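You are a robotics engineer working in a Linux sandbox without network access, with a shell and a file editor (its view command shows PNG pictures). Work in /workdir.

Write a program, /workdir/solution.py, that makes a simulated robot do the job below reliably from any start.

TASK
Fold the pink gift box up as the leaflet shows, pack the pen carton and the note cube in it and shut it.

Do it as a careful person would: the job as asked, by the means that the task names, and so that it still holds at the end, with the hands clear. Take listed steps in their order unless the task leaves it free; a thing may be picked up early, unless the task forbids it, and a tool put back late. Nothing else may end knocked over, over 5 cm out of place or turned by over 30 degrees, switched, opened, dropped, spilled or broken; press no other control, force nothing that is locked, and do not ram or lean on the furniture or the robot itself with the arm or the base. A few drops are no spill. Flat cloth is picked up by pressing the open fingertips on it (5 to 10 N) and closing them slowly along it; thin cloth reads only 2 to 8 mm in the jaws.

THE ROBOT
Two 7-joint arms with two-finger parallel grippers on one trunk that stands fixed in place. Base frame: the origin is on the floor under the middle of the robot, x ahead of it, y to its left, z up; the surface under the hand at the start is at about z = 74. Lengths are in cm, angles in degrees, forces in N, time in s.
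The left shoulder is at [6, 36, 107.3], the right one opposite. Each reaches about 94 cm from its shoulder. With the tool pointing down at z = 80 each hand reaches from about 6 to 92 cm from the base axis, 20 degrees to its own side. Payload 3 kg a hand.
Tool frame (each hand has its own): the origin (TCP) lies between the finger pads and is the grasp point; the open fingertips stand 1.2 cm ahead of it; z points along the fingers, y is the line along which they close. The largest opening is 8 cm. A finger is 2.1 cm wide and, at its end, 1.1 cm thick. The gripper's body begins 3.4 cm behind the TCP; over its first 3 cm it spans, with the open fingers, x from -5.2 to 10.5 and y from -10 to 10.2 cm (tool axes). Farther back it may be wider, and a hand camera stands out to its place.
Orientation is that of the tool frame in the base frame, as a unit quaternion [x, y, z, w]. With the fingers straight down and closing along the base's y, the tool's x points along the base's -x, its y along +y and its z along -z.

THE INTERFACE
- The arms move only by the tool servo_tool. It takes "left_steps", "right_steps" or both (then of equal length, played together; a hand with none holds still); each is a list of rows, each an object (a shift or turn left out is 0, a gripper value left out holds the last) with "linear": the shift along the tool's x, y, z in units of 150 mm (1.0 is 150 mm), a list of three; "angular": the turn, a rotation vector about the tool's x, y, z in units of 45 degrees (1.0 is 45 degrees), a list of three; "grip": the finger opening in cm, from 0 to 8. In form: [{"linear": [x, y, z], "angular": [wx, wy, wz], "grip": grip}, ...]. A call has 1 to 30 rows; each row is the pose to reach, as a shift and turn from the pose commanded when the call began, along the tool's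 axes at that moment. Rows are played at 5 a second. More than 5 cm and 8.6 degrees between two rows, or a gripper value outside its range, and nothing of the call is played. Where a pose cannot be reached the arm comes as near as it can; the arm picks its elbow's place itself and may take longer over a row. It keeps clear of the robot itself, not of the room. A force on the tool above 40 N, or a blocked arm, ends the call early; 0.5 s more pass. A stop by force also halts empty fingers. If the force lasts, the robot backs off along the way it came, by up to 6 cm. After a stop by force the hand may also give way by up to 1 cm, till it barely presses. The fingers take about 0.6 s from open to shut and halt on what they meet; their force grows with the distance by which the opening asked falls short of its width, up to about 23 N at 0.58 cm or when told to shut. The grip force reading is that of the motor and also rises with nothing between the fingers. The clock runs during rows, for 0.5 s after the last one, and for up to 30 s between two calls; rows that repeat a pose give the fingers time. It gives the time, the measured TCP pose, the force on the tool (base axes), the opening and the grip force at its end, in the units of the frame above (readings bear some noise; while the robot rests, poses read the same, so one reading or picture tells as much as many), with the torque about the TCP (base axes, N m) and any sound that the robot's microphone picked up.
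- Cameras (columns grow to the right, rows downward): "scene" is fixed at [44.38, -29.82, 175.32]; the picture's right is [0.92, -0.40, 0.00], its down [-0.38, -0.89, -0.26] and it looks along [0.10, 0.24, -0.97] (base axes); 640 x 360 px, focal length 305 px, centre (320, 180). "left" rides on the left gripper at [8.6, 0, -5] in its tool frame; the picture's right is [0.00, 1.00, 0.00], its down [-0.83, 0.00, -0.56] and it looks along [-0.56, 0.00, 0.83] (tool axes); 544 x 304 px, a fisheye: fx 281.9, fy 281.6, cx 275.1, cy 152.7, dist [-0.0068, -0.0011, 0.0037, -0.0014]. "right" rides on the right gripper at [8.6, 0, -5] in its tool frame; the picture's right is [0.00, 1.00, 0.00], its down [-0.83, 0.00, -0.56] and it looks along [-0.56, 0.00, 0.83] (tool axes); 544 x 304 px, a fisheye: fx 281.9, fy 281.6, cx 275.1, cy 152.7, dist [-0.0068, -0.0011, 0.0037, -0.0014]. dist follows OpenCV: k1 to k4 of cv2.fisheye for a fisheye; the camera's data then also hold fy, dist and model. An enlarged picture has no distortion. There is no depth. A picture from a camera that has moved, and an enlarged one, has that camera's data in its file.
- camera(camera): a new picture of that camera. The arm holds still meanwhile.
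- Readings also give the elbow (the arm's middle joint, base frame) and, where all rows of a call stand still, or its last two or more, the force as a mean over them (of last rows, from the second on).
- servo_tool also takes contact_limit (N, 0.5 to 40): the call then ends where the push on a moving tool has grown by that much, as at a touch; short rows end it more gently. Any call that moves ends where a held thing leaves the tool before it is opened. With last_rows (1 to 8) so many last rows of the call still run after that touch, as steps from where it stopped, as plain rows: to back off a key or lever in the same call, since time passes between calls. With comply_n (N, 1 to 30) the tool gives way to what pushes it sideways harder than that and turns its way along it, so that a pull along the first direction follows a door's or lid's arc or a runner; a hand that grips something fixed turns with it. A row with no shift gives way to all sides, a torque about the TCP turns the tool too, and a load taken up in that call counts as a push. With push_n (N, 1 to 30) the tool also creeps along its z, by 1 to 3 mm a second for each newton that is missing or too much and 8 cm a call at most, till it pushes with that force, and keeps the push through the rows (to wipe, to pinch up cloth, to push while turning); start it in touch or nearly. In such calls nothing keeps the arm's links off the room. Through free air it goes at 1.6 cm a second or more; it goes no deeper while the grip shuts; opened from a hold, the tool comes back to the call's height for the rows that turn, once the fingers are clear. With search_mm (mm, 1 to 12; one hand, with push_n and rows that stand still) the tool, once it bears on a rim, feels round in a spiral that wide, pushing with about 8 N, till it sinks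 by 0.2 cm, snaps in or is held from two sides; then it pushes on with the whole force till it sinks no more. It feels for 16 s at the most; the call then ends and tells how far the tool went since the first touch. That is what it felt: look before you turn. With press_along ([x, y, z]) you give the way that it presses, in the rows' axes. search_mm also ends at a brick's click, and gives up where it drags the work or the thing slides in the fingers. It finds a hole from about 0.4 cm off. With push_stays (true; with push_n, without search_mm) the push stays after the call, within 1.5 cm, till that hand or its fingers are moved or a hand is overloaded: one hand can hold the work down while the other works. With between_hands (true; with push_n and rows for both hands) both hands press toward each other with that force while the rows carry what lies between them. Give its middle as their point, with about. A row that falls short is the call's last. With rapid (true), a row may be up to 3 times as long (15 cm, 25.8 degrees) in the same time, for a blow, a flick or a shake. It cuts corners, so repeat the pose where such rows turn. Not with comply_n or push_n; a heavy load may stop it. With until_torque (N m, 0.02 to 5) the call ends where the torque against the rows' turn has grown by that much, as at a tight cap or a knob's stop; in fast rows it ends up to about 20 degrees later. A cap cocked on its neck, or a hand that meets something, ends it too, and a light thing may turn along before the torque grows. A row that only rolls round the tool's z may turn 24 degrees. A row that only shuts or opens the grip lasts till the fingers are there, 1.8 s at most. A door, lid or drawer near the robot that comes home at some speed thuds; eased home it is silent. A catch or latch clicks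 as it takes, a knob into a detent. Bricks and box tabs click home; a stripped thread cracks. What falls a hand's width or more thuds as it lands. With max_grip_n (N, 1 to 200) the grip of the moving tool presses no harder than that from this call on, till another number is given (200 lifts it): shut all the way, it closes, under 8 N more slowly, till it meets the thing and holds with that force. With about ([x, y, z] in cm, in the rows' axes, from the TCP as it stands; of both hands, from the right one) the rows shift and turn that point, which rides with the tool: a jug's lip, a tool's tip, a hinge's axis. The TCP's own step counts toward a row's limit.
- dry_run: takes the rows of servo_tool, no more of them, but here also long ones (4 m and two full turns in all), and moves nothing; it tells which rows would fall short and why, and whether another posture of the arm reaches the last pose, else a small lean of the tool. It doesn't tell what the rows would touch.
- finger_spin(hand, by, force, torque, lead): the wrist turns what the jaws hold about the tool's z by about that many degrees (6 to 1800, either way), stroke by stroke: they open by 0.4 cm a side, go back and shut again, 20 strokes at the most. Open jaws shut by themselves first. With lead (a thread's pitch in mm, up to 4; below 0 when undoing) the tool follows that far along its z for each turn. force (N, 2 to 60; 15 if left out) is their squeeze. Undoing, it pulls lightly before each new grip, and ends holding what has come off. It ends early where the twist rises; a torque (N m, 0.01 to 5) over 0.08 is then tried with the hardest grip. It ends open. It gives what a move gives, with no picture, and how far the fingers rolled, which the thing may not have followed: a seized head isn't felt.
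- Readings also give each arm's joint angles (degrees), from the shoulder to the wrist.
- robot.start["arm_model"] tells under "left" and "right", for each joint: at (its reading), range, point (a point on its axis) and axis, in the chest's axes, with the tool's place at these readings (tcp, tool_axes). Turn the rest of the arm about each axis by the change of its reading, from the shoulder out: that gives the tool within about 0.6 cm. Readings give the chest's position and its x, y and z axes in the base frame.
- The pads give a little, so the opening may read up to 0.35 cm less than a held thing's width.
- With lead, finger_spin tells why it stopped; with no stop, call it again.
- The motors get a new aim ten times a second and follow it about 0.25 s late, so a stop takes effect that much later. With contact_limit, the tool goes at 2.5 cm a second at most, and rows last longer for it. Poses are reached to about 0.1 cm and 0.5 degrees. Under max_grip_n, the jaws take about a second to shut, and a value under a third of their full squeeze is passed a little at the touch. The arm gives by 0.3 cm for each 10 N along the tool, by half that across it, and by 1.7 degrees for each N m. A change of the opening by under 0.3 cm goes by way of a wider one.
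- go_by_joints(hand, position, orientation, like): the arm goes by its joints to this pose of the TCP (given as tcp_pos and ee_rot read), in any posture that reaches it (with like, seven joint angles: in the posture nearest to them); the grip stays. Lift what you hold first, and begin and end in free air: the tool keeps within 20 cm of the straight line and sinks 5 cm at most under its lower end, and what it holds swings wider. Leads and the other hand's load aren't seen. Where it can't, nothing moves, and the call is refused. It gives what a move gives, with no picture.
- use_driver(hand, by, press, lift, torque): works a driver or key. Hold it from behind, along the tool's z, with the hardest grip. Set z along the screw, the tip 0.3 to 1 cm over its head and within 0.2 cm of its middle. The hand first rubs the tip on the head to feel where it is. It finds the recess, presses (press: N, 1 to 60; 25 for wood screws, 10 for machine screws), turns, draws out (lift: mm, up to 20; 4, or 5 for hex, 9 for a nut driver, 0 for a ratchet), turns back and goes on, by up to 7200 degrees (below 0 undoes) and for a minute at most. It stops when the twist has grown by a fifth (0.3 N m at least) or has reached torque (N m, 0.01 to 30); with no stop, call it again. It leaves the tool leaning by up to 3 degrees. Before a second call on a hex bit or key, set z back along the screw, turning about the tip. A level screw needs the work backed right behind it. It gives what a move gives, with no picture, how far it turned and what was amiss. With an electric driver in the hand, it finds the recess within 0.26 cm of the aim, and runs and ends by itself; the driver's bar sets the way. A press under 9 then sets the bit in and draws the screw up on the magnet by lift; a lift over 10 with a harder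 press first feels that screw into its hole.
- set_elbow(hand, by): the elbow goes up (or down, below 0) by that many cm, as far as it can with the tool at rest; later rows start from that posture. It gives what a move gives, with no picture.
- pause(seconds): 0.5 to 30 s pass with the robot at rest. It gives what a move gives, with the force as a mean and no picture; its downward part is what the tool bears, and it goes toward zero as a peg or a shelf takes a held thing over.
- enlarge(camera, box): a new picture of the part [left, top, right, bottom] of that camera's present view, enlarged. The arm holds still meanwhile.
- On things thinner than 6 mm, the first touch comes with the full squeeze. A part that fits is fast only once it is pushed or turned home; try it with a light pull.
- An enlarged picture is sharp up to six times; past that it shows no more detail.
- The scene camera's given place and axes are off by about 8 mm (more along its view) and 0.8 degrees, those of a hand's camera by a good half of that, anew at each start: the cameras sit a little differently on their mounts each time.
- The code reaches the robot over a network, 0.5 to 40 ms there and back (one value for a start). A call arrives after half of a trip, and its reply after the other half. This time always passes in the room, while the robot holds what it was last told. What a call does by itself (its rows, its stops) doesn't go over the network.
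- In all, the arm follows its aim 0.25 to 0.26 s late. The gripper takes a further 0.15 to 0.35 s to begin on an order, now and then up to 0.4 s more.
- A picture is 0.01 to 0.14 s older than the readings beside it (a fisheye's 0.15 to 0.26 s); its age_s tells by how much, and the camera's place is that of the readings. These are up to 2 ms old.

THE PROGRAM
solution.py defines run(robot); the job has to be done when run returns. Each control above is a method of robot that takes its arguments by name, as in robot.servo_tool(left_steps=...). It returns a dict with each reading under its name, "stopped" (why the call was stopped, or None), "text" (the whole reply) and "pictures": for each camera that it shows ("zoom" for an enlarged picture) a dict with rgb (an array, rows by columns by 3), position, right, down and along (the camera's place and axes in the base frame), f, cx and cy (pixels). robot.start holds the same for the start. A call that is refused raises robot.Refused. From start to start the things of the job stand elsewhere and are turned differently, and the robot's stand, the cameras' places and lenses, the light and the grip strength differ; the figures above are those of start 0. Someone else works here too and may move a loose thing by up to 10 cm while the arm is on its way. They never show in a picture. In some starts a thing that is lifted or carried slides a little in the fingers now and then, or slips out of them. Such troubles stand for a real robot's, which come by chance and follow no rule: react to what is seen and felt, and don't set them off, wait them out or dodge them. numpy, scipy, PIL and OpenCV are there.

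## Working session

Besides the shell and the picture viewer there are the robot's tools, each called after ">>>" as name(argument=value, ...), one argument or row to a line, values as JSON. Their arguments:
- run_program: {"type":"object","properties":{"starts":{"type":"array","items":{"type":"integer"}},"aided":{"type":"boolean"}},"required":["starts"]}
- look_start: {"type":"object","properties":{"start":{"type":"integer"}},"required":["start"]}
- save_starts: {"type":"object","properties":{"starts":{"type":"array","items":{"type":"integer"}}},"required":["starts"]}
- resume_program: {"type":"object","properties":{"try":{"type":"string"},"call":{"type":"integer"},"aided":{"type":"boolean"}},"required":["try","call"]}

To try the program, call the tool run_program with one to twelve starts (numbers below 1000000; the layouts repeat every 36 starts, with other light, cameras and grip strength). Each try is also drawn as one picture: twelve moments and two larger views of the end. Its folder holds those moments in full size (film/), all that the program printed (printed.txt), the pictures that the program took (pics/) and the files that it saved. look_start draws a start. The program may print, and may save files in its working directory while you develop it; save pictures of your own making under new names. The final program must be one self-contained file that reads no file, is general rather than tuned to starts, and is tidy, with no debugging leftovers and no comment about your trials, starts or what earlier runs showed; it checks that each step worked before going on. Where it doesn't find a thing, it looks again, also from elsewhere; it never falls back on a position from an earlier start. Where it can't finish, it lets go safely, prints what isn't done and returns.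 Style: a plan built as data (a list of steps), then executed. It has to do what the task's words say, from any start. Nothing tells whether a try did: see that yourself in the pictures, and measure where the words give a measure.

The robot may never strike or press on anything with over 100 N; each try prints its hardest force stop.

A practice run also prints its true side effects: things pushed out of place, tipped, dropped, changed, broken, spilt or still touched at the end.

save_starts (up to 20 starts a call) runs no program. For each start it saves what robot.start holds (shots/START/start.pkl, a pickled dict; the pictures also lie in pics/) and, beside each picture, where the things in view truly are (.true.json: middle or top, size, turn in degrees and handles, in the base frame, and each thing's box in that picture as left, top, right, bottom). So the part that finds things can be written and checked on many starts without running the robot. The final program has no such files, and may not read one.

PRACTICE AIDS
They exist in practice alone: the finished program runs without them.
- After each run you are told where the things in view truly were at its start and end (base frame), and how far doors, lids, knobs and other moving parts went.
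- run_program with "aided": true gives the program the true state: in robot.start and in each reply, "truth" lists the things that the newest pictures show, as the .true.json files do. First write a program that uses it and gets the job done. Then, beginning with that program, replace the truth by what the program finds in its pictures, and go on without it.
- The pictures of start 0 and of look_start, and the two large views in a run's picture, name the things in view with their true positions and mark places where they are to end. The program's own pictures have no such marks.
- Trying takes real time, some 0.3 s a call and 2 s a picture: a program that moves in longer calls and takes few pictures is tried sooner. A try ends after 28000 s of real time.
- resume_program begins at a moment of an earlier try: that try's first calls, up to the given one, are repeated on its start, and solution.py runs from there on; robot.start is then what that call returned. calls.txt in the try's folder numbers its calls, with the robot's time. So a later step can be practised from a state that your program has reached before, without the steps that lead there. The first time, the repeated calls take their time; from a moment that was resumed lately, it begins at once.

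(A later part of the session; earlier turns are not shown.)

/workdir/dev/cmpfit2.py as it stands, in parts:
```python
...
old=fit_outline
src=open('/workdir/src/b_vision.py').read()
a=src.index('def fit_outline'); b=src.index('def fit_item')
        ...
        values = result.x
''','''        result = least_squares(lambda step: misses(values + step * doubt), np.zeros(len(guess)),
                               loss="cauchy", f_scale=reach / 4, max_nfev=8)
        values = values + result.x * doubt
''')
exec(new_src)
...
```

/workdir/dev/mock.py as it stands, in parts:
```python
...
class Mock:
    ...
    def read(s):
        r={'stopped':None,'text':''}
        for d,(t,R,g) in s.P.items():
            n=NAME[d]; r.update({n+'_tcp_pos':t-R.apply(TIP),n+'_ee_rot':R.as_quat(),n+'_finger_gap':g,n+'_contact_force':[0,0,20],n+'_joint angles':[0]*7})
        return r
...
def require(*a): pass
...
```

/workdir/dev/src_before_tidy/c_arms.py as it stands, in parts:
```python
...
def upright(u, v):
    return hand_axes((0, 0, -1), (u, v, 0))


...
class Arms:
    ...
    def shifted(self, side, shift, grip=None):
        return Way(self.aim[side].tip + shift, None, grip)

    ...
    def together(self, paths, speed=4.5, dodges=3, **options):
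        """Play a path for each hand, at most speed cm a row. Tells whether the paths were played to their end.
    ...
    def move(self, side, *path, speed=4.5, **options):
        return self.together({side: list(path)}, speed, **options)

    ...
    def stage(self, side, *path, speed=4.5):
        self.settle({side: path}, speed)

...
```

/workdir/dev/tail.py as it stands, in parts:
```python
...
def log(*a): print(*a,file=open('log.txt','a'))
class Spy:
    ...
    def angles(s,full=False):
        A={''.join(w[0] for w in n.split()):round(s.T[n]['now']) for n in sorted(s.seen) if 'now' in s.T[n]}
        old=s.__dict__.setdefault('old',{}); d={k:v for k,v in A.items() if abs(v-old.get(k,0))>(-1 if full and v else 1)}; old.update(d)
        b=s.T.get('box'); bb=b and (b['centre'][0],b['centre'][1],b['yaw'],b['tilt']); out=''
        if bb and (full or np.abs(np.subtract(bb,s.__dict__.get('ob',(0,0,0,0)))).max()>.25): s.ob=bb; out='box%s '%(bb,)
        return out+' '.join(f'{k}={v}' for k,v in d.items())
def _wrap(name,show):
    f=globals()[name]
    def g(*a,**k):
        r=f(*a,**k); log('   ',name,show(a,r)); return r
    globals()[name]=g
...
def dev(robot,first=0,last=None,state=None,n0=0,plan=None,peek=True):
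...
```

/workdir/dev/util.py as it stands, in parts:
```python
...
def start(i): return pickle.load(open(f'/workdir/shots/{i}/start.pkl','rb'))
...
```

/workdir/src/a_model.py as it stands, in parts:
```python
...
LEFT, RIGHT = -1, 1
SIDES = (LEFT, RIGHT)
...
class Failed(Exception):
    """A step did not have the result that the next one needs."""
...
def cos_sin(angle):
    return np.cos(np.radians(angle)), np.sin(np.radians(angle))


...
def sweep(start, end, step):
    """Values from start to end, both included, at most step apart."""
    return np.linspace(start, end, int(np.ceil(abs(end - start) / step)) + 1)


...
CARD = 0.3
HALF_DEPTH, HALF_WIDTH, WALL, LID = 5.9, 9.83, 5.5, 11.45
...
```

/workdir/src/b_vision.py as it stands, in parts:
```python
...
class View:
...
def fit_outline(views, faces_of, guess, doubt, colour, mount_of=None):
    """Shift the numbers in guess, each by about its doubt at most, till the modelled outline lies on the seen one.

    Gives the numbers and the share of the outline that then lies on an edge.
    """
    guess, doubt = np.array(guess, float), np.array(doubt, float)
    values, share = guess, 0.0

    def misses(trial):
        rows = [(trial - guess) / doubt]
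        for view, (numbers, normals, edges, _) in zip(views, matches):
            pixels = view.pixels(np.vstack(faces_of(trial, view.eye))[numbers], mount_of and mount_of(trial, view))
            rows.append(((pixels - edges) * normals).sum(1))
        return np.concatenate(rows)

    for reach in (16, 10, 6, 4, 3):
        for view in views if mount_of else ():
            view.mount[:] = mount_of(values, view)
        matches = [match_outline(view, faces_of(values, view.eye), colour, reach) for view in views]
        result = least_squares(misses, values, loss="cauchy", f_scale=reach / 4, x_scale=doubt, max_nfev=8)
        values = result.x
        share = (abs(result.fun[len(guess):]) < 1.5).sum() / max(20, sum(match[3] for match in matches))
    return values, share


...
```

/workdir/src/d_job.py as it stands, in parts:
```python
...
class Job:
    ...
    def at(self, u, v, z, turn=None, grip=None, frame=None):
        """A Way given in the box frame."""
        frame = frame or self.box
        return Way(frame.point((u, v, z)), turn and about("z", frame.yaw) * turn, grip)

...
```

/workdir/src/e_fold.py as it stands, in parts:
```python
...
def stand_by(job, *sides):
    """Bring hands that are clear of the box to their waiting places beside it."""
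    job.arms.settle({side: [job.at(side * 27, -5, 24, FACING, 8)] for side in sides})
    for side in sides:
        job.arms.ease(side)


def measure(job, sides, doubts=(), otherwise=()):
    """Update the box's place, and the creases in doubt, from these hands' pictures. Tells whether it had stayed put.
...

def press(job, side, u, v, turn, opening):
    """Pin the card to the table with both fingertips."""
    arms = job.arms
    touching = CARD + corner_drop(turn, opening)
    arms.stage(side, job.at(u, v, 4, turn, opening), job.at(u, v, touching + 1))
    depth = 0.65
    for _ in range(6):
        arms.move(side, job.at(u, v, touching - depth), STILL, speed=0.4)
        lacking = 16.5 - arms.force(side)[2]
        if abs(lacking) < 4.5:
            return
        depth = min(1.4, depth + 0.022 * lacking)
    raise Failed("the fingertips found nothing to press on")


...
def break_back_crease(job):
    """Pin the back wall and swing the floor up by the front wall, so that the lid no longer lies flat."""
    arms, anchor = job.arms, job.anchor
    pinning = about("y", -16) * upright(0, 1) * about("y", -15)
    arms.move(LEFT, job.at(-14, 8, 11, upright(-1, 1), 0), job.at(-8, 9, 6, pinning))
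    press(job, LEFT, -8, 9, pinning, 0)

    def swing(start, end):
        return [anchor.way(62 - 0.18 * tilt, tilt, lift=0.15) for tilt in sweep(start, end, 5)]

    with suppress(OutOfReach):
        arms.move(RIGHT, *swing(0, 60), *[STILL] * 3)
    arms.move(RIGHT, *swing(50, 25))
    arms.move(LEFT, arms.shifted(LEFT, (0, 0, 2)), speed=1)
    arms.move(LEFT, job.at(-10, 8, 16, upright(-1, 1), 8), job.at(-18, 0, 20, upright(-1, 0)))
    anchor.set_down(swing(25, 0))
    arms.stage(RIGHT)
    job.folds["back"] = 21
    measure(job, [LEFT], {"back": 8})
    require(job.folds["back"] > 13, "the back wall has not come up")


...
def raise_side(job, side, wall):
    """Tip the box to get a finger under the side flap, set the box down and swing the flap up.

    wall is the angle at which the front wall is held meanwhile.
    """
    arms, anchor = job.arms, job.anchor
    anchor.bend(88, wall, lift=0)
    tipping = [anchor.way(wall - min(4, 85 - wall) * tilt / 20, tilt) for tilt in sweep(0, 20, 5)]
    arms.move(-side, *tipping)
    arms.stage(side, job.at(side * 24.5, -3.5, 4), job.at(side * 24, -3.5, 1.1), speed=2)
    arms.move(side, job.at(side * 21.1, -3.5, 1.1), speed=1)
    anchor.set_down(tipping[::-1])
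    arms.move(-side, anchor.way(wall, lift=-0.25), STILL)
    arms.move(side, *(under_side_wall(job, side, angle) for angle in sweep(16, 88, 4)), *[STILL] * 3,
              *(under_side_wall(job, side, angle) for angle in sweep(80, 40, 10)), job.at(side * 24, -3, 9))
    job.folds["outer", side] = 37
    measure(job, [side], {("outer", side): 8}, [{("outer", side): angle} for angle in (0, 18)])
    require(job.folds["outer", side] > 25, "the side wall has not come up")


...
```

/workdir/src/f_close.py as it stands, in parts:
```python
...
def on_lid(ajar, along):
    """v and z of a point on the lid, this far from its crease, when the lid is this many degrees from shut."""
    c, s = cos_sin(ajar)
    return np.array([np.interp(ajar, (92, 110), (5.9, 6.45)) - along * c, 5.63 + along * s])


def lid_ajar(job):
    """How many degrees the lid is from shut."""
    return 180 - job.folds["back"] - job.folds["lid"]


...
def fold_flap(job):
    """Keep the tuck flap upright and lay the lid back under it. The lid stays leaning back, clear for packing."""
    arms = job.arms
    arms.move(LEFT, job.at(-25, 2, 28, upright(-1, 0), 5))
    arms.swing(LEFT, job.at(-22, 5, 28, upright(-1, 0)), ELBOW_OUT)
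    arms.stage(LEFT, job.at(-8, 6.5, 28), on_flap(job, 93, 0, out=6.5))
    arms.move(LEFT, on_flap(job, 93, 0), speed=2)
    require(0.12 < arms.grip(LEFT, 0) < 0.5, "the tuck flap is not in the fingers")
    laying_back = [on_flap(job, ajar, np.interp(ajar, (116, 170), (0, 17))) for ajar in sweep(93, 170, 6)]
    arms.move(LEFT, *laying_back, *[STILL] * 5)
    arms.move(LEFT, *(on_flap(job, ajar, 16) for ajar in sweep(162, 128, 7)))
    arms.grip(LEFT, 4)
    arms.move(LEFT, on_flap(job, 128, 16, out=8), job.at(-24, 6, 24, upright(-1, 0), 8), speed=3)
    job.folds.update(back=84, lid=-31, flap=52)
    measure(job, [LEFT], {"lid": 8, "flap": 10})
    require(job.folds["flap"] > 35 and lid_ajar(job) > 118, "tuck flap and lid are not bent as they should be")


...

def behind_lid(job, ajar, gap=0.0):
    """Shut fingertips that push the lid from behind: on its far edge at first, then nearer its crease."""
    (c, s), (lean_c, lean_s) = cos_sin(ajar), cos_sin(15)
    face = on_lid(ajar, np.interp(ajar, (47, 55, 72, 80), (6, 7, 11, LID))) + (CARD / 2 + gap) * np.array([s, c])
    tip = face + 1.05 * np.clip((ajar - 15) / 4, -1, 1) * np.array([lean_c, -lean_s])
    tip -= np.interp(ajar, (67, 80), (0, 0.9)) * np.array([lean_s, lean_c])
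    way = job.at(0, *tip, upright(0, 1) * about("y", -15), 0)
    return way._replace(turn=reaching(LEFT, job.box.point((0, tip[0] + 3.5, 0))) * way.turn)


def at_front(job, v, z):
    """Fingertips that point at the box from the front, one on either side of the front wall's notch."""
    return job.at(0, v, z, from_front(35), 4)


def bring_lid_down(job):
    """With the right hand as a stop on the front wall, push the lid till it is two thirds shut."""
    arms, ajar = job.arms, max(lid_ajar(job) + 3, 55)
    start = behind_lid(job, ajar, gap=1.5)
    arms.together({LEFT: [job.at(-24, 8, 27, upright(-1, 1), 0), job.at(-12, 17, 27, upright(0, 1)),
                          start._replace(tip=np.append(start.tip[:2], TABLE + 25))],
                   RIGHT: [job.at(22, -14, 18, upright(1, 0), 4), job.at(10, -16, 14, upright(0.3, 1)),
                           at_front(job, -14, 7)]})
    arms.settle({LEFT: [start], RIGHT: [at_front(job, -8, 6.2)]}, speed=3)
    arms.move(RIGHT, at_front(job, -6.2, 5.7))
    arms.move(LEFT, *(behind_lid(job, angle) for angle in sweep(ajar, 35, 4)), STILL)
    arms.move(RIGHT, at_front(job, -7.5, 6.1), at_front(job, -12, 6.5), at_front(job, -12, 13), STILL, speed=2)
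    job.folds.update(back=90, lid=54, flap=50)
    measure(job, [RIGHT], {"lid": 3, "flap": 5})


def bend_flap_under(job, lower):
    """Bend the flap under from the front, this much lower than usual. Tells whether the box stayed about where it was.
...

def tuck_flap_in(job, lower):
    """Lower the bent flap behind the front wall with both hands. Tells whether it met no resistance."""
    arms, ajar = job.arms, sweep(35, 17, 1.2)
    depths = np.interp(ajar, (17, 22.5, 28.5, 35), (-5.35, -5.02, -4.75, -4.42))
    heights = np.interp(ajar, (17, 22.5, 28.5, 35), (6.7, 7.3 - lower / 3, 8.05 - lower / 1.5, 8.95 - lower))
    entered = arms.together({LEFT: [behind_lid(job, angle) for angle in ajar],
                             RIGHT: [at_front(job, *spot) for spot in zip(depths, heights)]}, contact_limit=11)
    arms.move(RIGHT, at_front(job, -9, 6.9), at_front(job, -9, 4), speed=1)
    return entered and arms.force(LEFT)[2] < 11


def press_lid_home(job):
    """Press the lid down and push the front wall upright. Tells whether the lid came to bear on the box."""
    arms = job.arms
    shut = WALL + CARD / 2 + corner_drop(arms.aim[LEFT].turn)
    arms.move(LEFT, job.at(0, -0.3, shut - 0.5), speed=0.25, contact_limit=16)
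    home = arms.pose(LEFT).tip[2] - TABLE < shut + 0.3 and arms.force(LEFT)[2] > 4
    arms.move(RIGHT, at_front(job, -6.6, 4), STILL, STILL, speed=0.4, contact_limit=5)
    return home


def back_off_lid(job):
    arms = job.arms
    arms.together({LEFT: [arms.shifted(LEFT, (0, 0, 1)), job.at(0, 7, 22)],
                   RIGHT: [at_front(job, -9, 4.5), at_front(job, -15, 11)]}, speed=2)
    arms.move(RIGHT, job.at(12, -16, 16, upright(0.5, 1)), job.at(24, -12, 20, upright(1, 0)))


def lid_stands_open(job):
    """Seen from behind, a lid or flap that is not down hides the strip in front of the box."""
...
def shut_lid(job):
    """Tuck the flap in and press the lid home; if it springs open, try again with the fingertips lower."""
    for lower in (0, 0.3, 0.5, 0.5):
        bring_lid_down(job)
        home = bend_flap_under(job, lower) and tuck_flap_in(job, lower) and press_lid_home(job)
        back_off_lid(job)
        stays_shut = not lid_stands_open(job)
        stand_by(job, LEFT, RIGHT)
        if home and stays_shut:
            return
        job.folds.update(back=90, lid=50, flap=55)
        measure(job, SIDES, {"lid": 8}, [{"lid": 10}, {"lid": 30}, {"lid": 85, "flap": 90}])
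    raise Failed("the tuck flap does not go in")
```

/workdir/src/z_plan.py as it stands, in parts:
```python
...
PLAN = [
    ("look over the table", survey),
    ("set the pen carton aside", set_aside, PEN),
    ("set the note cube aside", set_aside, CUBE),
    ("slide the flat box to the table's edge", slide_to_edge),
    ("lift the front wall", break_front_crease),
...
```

```bash
cd /workdir; cp -r src dev/src_v3; python3 - <<'E'
def sub(f,a,b):
    s=open(f).read(); assert s.count(a)==1,(f,a,s.count(a)); open(f,'w').write(s.replace(a,b))
sub('src/b_vision.py','''        result = least_squares(misses, values, loss="cauchy", f_scale=reach / 4, x_scale=doubt, max_nfev=8)
        values = result.x
''','''        result = least_squares(lambda step: misses(values + step * doubt), np.zeros(len(guess)),
                               loss="cauchy", f_scale=reach / 4, max_nfev=8)
        values = values + result.x * doubt
''')
f='src/e_fold.py'
sub(f,'''def press(job, side, u, v, turn, opening):''','''def confirm(job, side, expected, doubts, least, complaint, otherwise=()):
    """Check that creases are bent by at least these angles. Before giving up, look again from higher up."""
    for rise in (0, 4, 4):
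        if rise:
            job.arms.stage(side, job.arms.shifted(side, (0, 0, rise)))
        job.folds.update(expected)
        with suppress(Failed):
            measure(job, [side], doubts, otherwise)
            if all(job.folds[name] / angle >= 1 for name, angle in least.items()):
                return
    raise Failed(complaint)


def press(job, side, u, v, turn, opening):''')
sub(f,'''    job.folds["back"] = 21
    measure(job, [LEFT], {"back": 8})
    require(job.folds["back"] > 13, "the back wall has not come up")
''','''    confirm(job, LEFT, {"back": 21}, {"back": 8}, {"back": 13}, "the back wall has not come up")
''')
sub(f,'''    job.folds["outer", side] = 37
    measure(job, [side], {("outer", side): 8}, [{("outer", side): angle} for angle in (0, 18)])
    require(job.folds["outer", side] > 25, "the side wall has not come up")
''','''    outer = "outer", side
    confirm(job, side, {outer: 37}, {outer: 8}, {outer: 25}, "the side wall has not come up", [{outer: 0}, {outer: 18}])
''')
f='src/f_close.py'
sub(f,'''    job.folds.update(back=84, lid=-31, flap=52)
    measure(job, [LEFT], {"lid": 8, "flap": 10})
    require(job.folds["flap"] > 35 and lid_ajar(job) > 118, "tuck flap and lid are not bent as they should be")
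''','''    confirm(job, LEFT, {"back": 84, "lid": -31, "flap": 50}, {"lid": 8, "flap": 10}, {"lid": -22, "flap": 35},
            "tuck flap and lid are not bent as they should be")
''')
sub(f,'''def behind_lid(job, ajar, gap=0.0):
    """Shut fingertips that push the lid from behind: on its far edge at first, then nearer its crease."""
    (c, s), (lean_c, lean_s) = cos_sin(ajar), cos_sin(15)
    face = on_lid(ajar, np.interp(ajar, (47, 55, 72, 80), (6, 7, 11, LID))) + (CARD / 2 + gap) * np.array([s, c])
    tip = face + 1.05 * np.clip((ajar - 15) / 4, -1, 1) * np.array([lean_c, -lean_s])
    tip -= np.interp(ajar, (67, 80), (0, 0.9)) * np.array([lean_s, lean_c])
''','''def behind_lid(job, ajar, near, gap=0.0):
    """Shut fingertips that push the lid from behind: on its far edge at first, at last this near to its crease."""
    (c, s), (lean_c, lean_s) = cos_sin(ajar), cos_sin(15)
    along = np.interp(ajar, (35, 47, 55, 72, 80), (near, 6, 7, 11, LID))
    tip = on_lid(ajar, along) + (CARD / 2 + gap) * np.array([s, c]) + 1.05 * np.array([lean_c, -lean_s])
    tip -= np.interp(ajar, (67, 80), (0, 0.9)) * np.array([lean_s, lean_c])
''')
sub(f,"def bring_lid_down(job):","def bring_lid_down(job, near):")
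sub(f,"behind_lid(job, ajar, gap=1.5)","behind_lid(job, ajar, near, gap=1.5)")
sub(f,"*(behind_lid(job, angle) for angle in sweep(ajar, 35, 4))","*(behind_lid(job, angle, near) for angle in sweep(ajar, 35, 4))")
s=open(f).read(); a=s.index('def tuck_flap_in'); b=s.index('def press_lid_home')
s=s[:a]+'''def tuck_flap_in(job, near, lower):
    """Lower the bent flap behind the front wall with both hands, and let it go once its edge is well inside."""
    arms, ajar, stages = job.arms, sweep(35, 10, 1.2), (10, 17, 22.5, 28.5, 35)
    depths = np.interp(ajar, stages, (-6.3, -5.35, -5.02, -4.75, -4.42))
    heights = np.interp(ajar, stages, (6.85, 6.85, 7.3 - lower / 3, 8.05 - lower / 1.5, 8.95 - lower))
    arms.together({LEFT: [behind_lid(job, angle, near) for angle in ajar],
                   RIGHT: [at_front(job, *spot) for spot in zip(depths, heights)]}, contact_limit=11)
    arms.move(RIGHT, at_front(job, -9, 7), at_front(job, -9, 4), speed=1)


'''+s[b:]
s=s.replace('''    for lower in (0, 0.3, 0.5, 0.5):
        bring_lid_down(job)
        home = bend_flap_under(job, lower) and tuck_flap_in(job, lower) and press_lid_home(job)
''','''    for near, lower in ((6, 0), (4.2, 0.3), (4.2, 0.5), (3.5, 0.5)):
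        bring_lid_down(job, near)
        home = bend_flap_under(job, lower)
        if home:
            tuck_flap_in(job, near, lower)
            home = press_lid_home(job)
''')
open(f,'w').write(s)
E
cat > dev/exp1.py <<'E'
_wrap('bend_flap_under',lambda a,r:r)
def _again(job):
    back_off_lid(job); job.arms.move(LEFT, job.at(-16, 4, 27, upright(-1, 1), 8)); stand_by(job, LEFT, RIGHT)
    job.folds.update(back=90, lid=45, flap=58)
    measure(job, SIDES, {"lid": 8}, [{"lid": 30}])
def _tuck(job,near,lower,lo,hi):
    arms, stages = job.arms, (10, 17, 22.5, 28.5, 35); ajar=sweep(lo,hi,1.2)
    depths = np.interp(ajar, stages, (-6.3, -5.35, -5.02, -4.75, -4.42))
    heights = np.interp(ajar, stages, (6.85, 6.85, 7.3 - lower / 3, 8.05 - lower / 1.5, 8.95 - lower))
    arms.together({LEFT: [behind_lid(job, angle, near) for angle in ajar], RIGHT: [at_front(job, *spot) for spot in zip(depths, heights)]}, contact_limit=11 if lo>hi else 20)
    log('    STATE',lo,hi,SPY.angles(True))
def exp(job):
    k=int(abs(job.robot.start['left_tcp_pos'][0])*100+abs(job.robot.start['right_tcp_pos'][1])*100+job.robot.start['pictures']['scene']['position'][0]*100)
    V=[5,4.2,3.5]; V=V[k%3:]+V[:k%3]; lower=0.3*(k//3%2)
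    for near,lw in [(6,0),(V[0],lower),(V[1],lower)]:
        log('  TRY',near,lw)
        bring_lid_down(job,near); log('    STATE down',SPY.angles(True)); bend_flap_under(job,lw); log('    STATE bent',SPY.angles(True))
        _tuck(job,near,lw,35,19); _tuck(job,near,lw,19,10); _tuck(job,near,lw,10,33)
        job.arms.move(RIGHT,at_front(job,-11,8),speed=1)
        _again(job)
    log('  TRY outside')
    bring_lid_down(job,6); job.arms.move(RIGHT,at_front(job,-14,4)); job.arms.move(LEFT,*(behind_lid(job,a,6) for a in sweep(35,10,3)))
    job.arms.move(LEFT, job.at(0, -0.3, 5.5), speed=0.25, contact_limit=16); log('    STATE',SPY.angles(True))
    job.arms.move(LEFT, job.at(0, 3, 12)); _again(job)
    near=V[2]; log('  TRY',near,lower,'last')
    bring_lid_down(job,near); log('    STATE down',SPY.angles(True)); bend_flap_under(job,lower); log('    STATE bent',SPY.angles(True))
    tuck_flap_in(job,near,lower); press_lid_home(job); back_off_lid(job); lid_stands_open(job)
def run(robot): dev(robot,peek=False,plan=PLAN[:-1]+[('shut the lid',exp)])
E
dev/b.sh < dev/exp1.py; python3 - <<'E'
import re
s=open('/workdir/dev/mock.py').read(); print(s[:1500])
E
```

```text
# offline kinematic mock: records the rows, reports clearances
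import glob,numpy as np,cv2,sys
from scipy.spatial import cKDTree
for f in sorted(glob.glob('/workdir/src/*.py')): exec(open(f).read())
np.set_printoptions(precision=1,suppress=True,linewidth=200)
def blk(x,y,z,st=.6):
    ax=[np.linspace(a,b,max(2,int(np.ceil(abs(b-a)/st))+1)) for a,b in (x,y,z)]
    G=np.stack(np.meshgrid(*ax,indexing='ij'),-1); k=np.zeros(G.shape[:3],bool); k[[0,-1]]=1; k[:,[0,-1]]=1; k[:,:,[0,-1]]=1
    return G[k]
def hand(g):
    H={}
    tip=blk((-1.05,1.05),(g/2,g/2+1.1),(-.6,1.2),.3); arm=blk((-1.05,1.05),(0,1.2),(-3.4,-.6),.3); arm[:,1]+=g/2+np.clip((-.6-arm[:,2])*.95,0,1.4)
    H['tip']=np.vstack([tip,tip*[1,-1,1]]); H['finger']=np.vstack([arm,arm*[1,-1,1]])
    Q=blk((-4,4),(-10,10),(-4,4)); C=Q*[0,1,0]; C[:,1]=np.clip(C[:,1],-6,6); Q=C+4*(Q-C)/np.linalg.norm(Q-C,axis=1,keepdims=True)+[0,0,-7.35]
    H['body']=np.vstack([Q,blk((-1.9,1.9),(-10.1,10.1),(-10.5,-3.9))]); H['black']=blk((-5.2,-2.7),(-1.7,1.7),(-8,-4.4))
    H['cam']=np.vstack([about('y',-34).apply(blk((-1.5,1.5),(-1.5,1.5),(-1.5,1.5)))+[9.3,0,-6.5],np.linspace((3,0,-9.3),(8.4,0,-7.2),10)])
    a,z=np.meshgrid(np.linspace(0,6.28,24),np.linspace(-28,-11,12)); H['wrist']=np.vstack([np.stack([4.4*np.cos(a),4.4*np.sin(a),z],-1).reshape(-1,3),about('z',-135).apply(blk((3,9),(-2,2),(-14.5,-11),1))])
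    return H
def pts(tip,turn,g): return {k:turn.apply(P-TIP)+tip for k,P in hand(g).items()}
def frames(folds):
    F={None:(np.eye(
```

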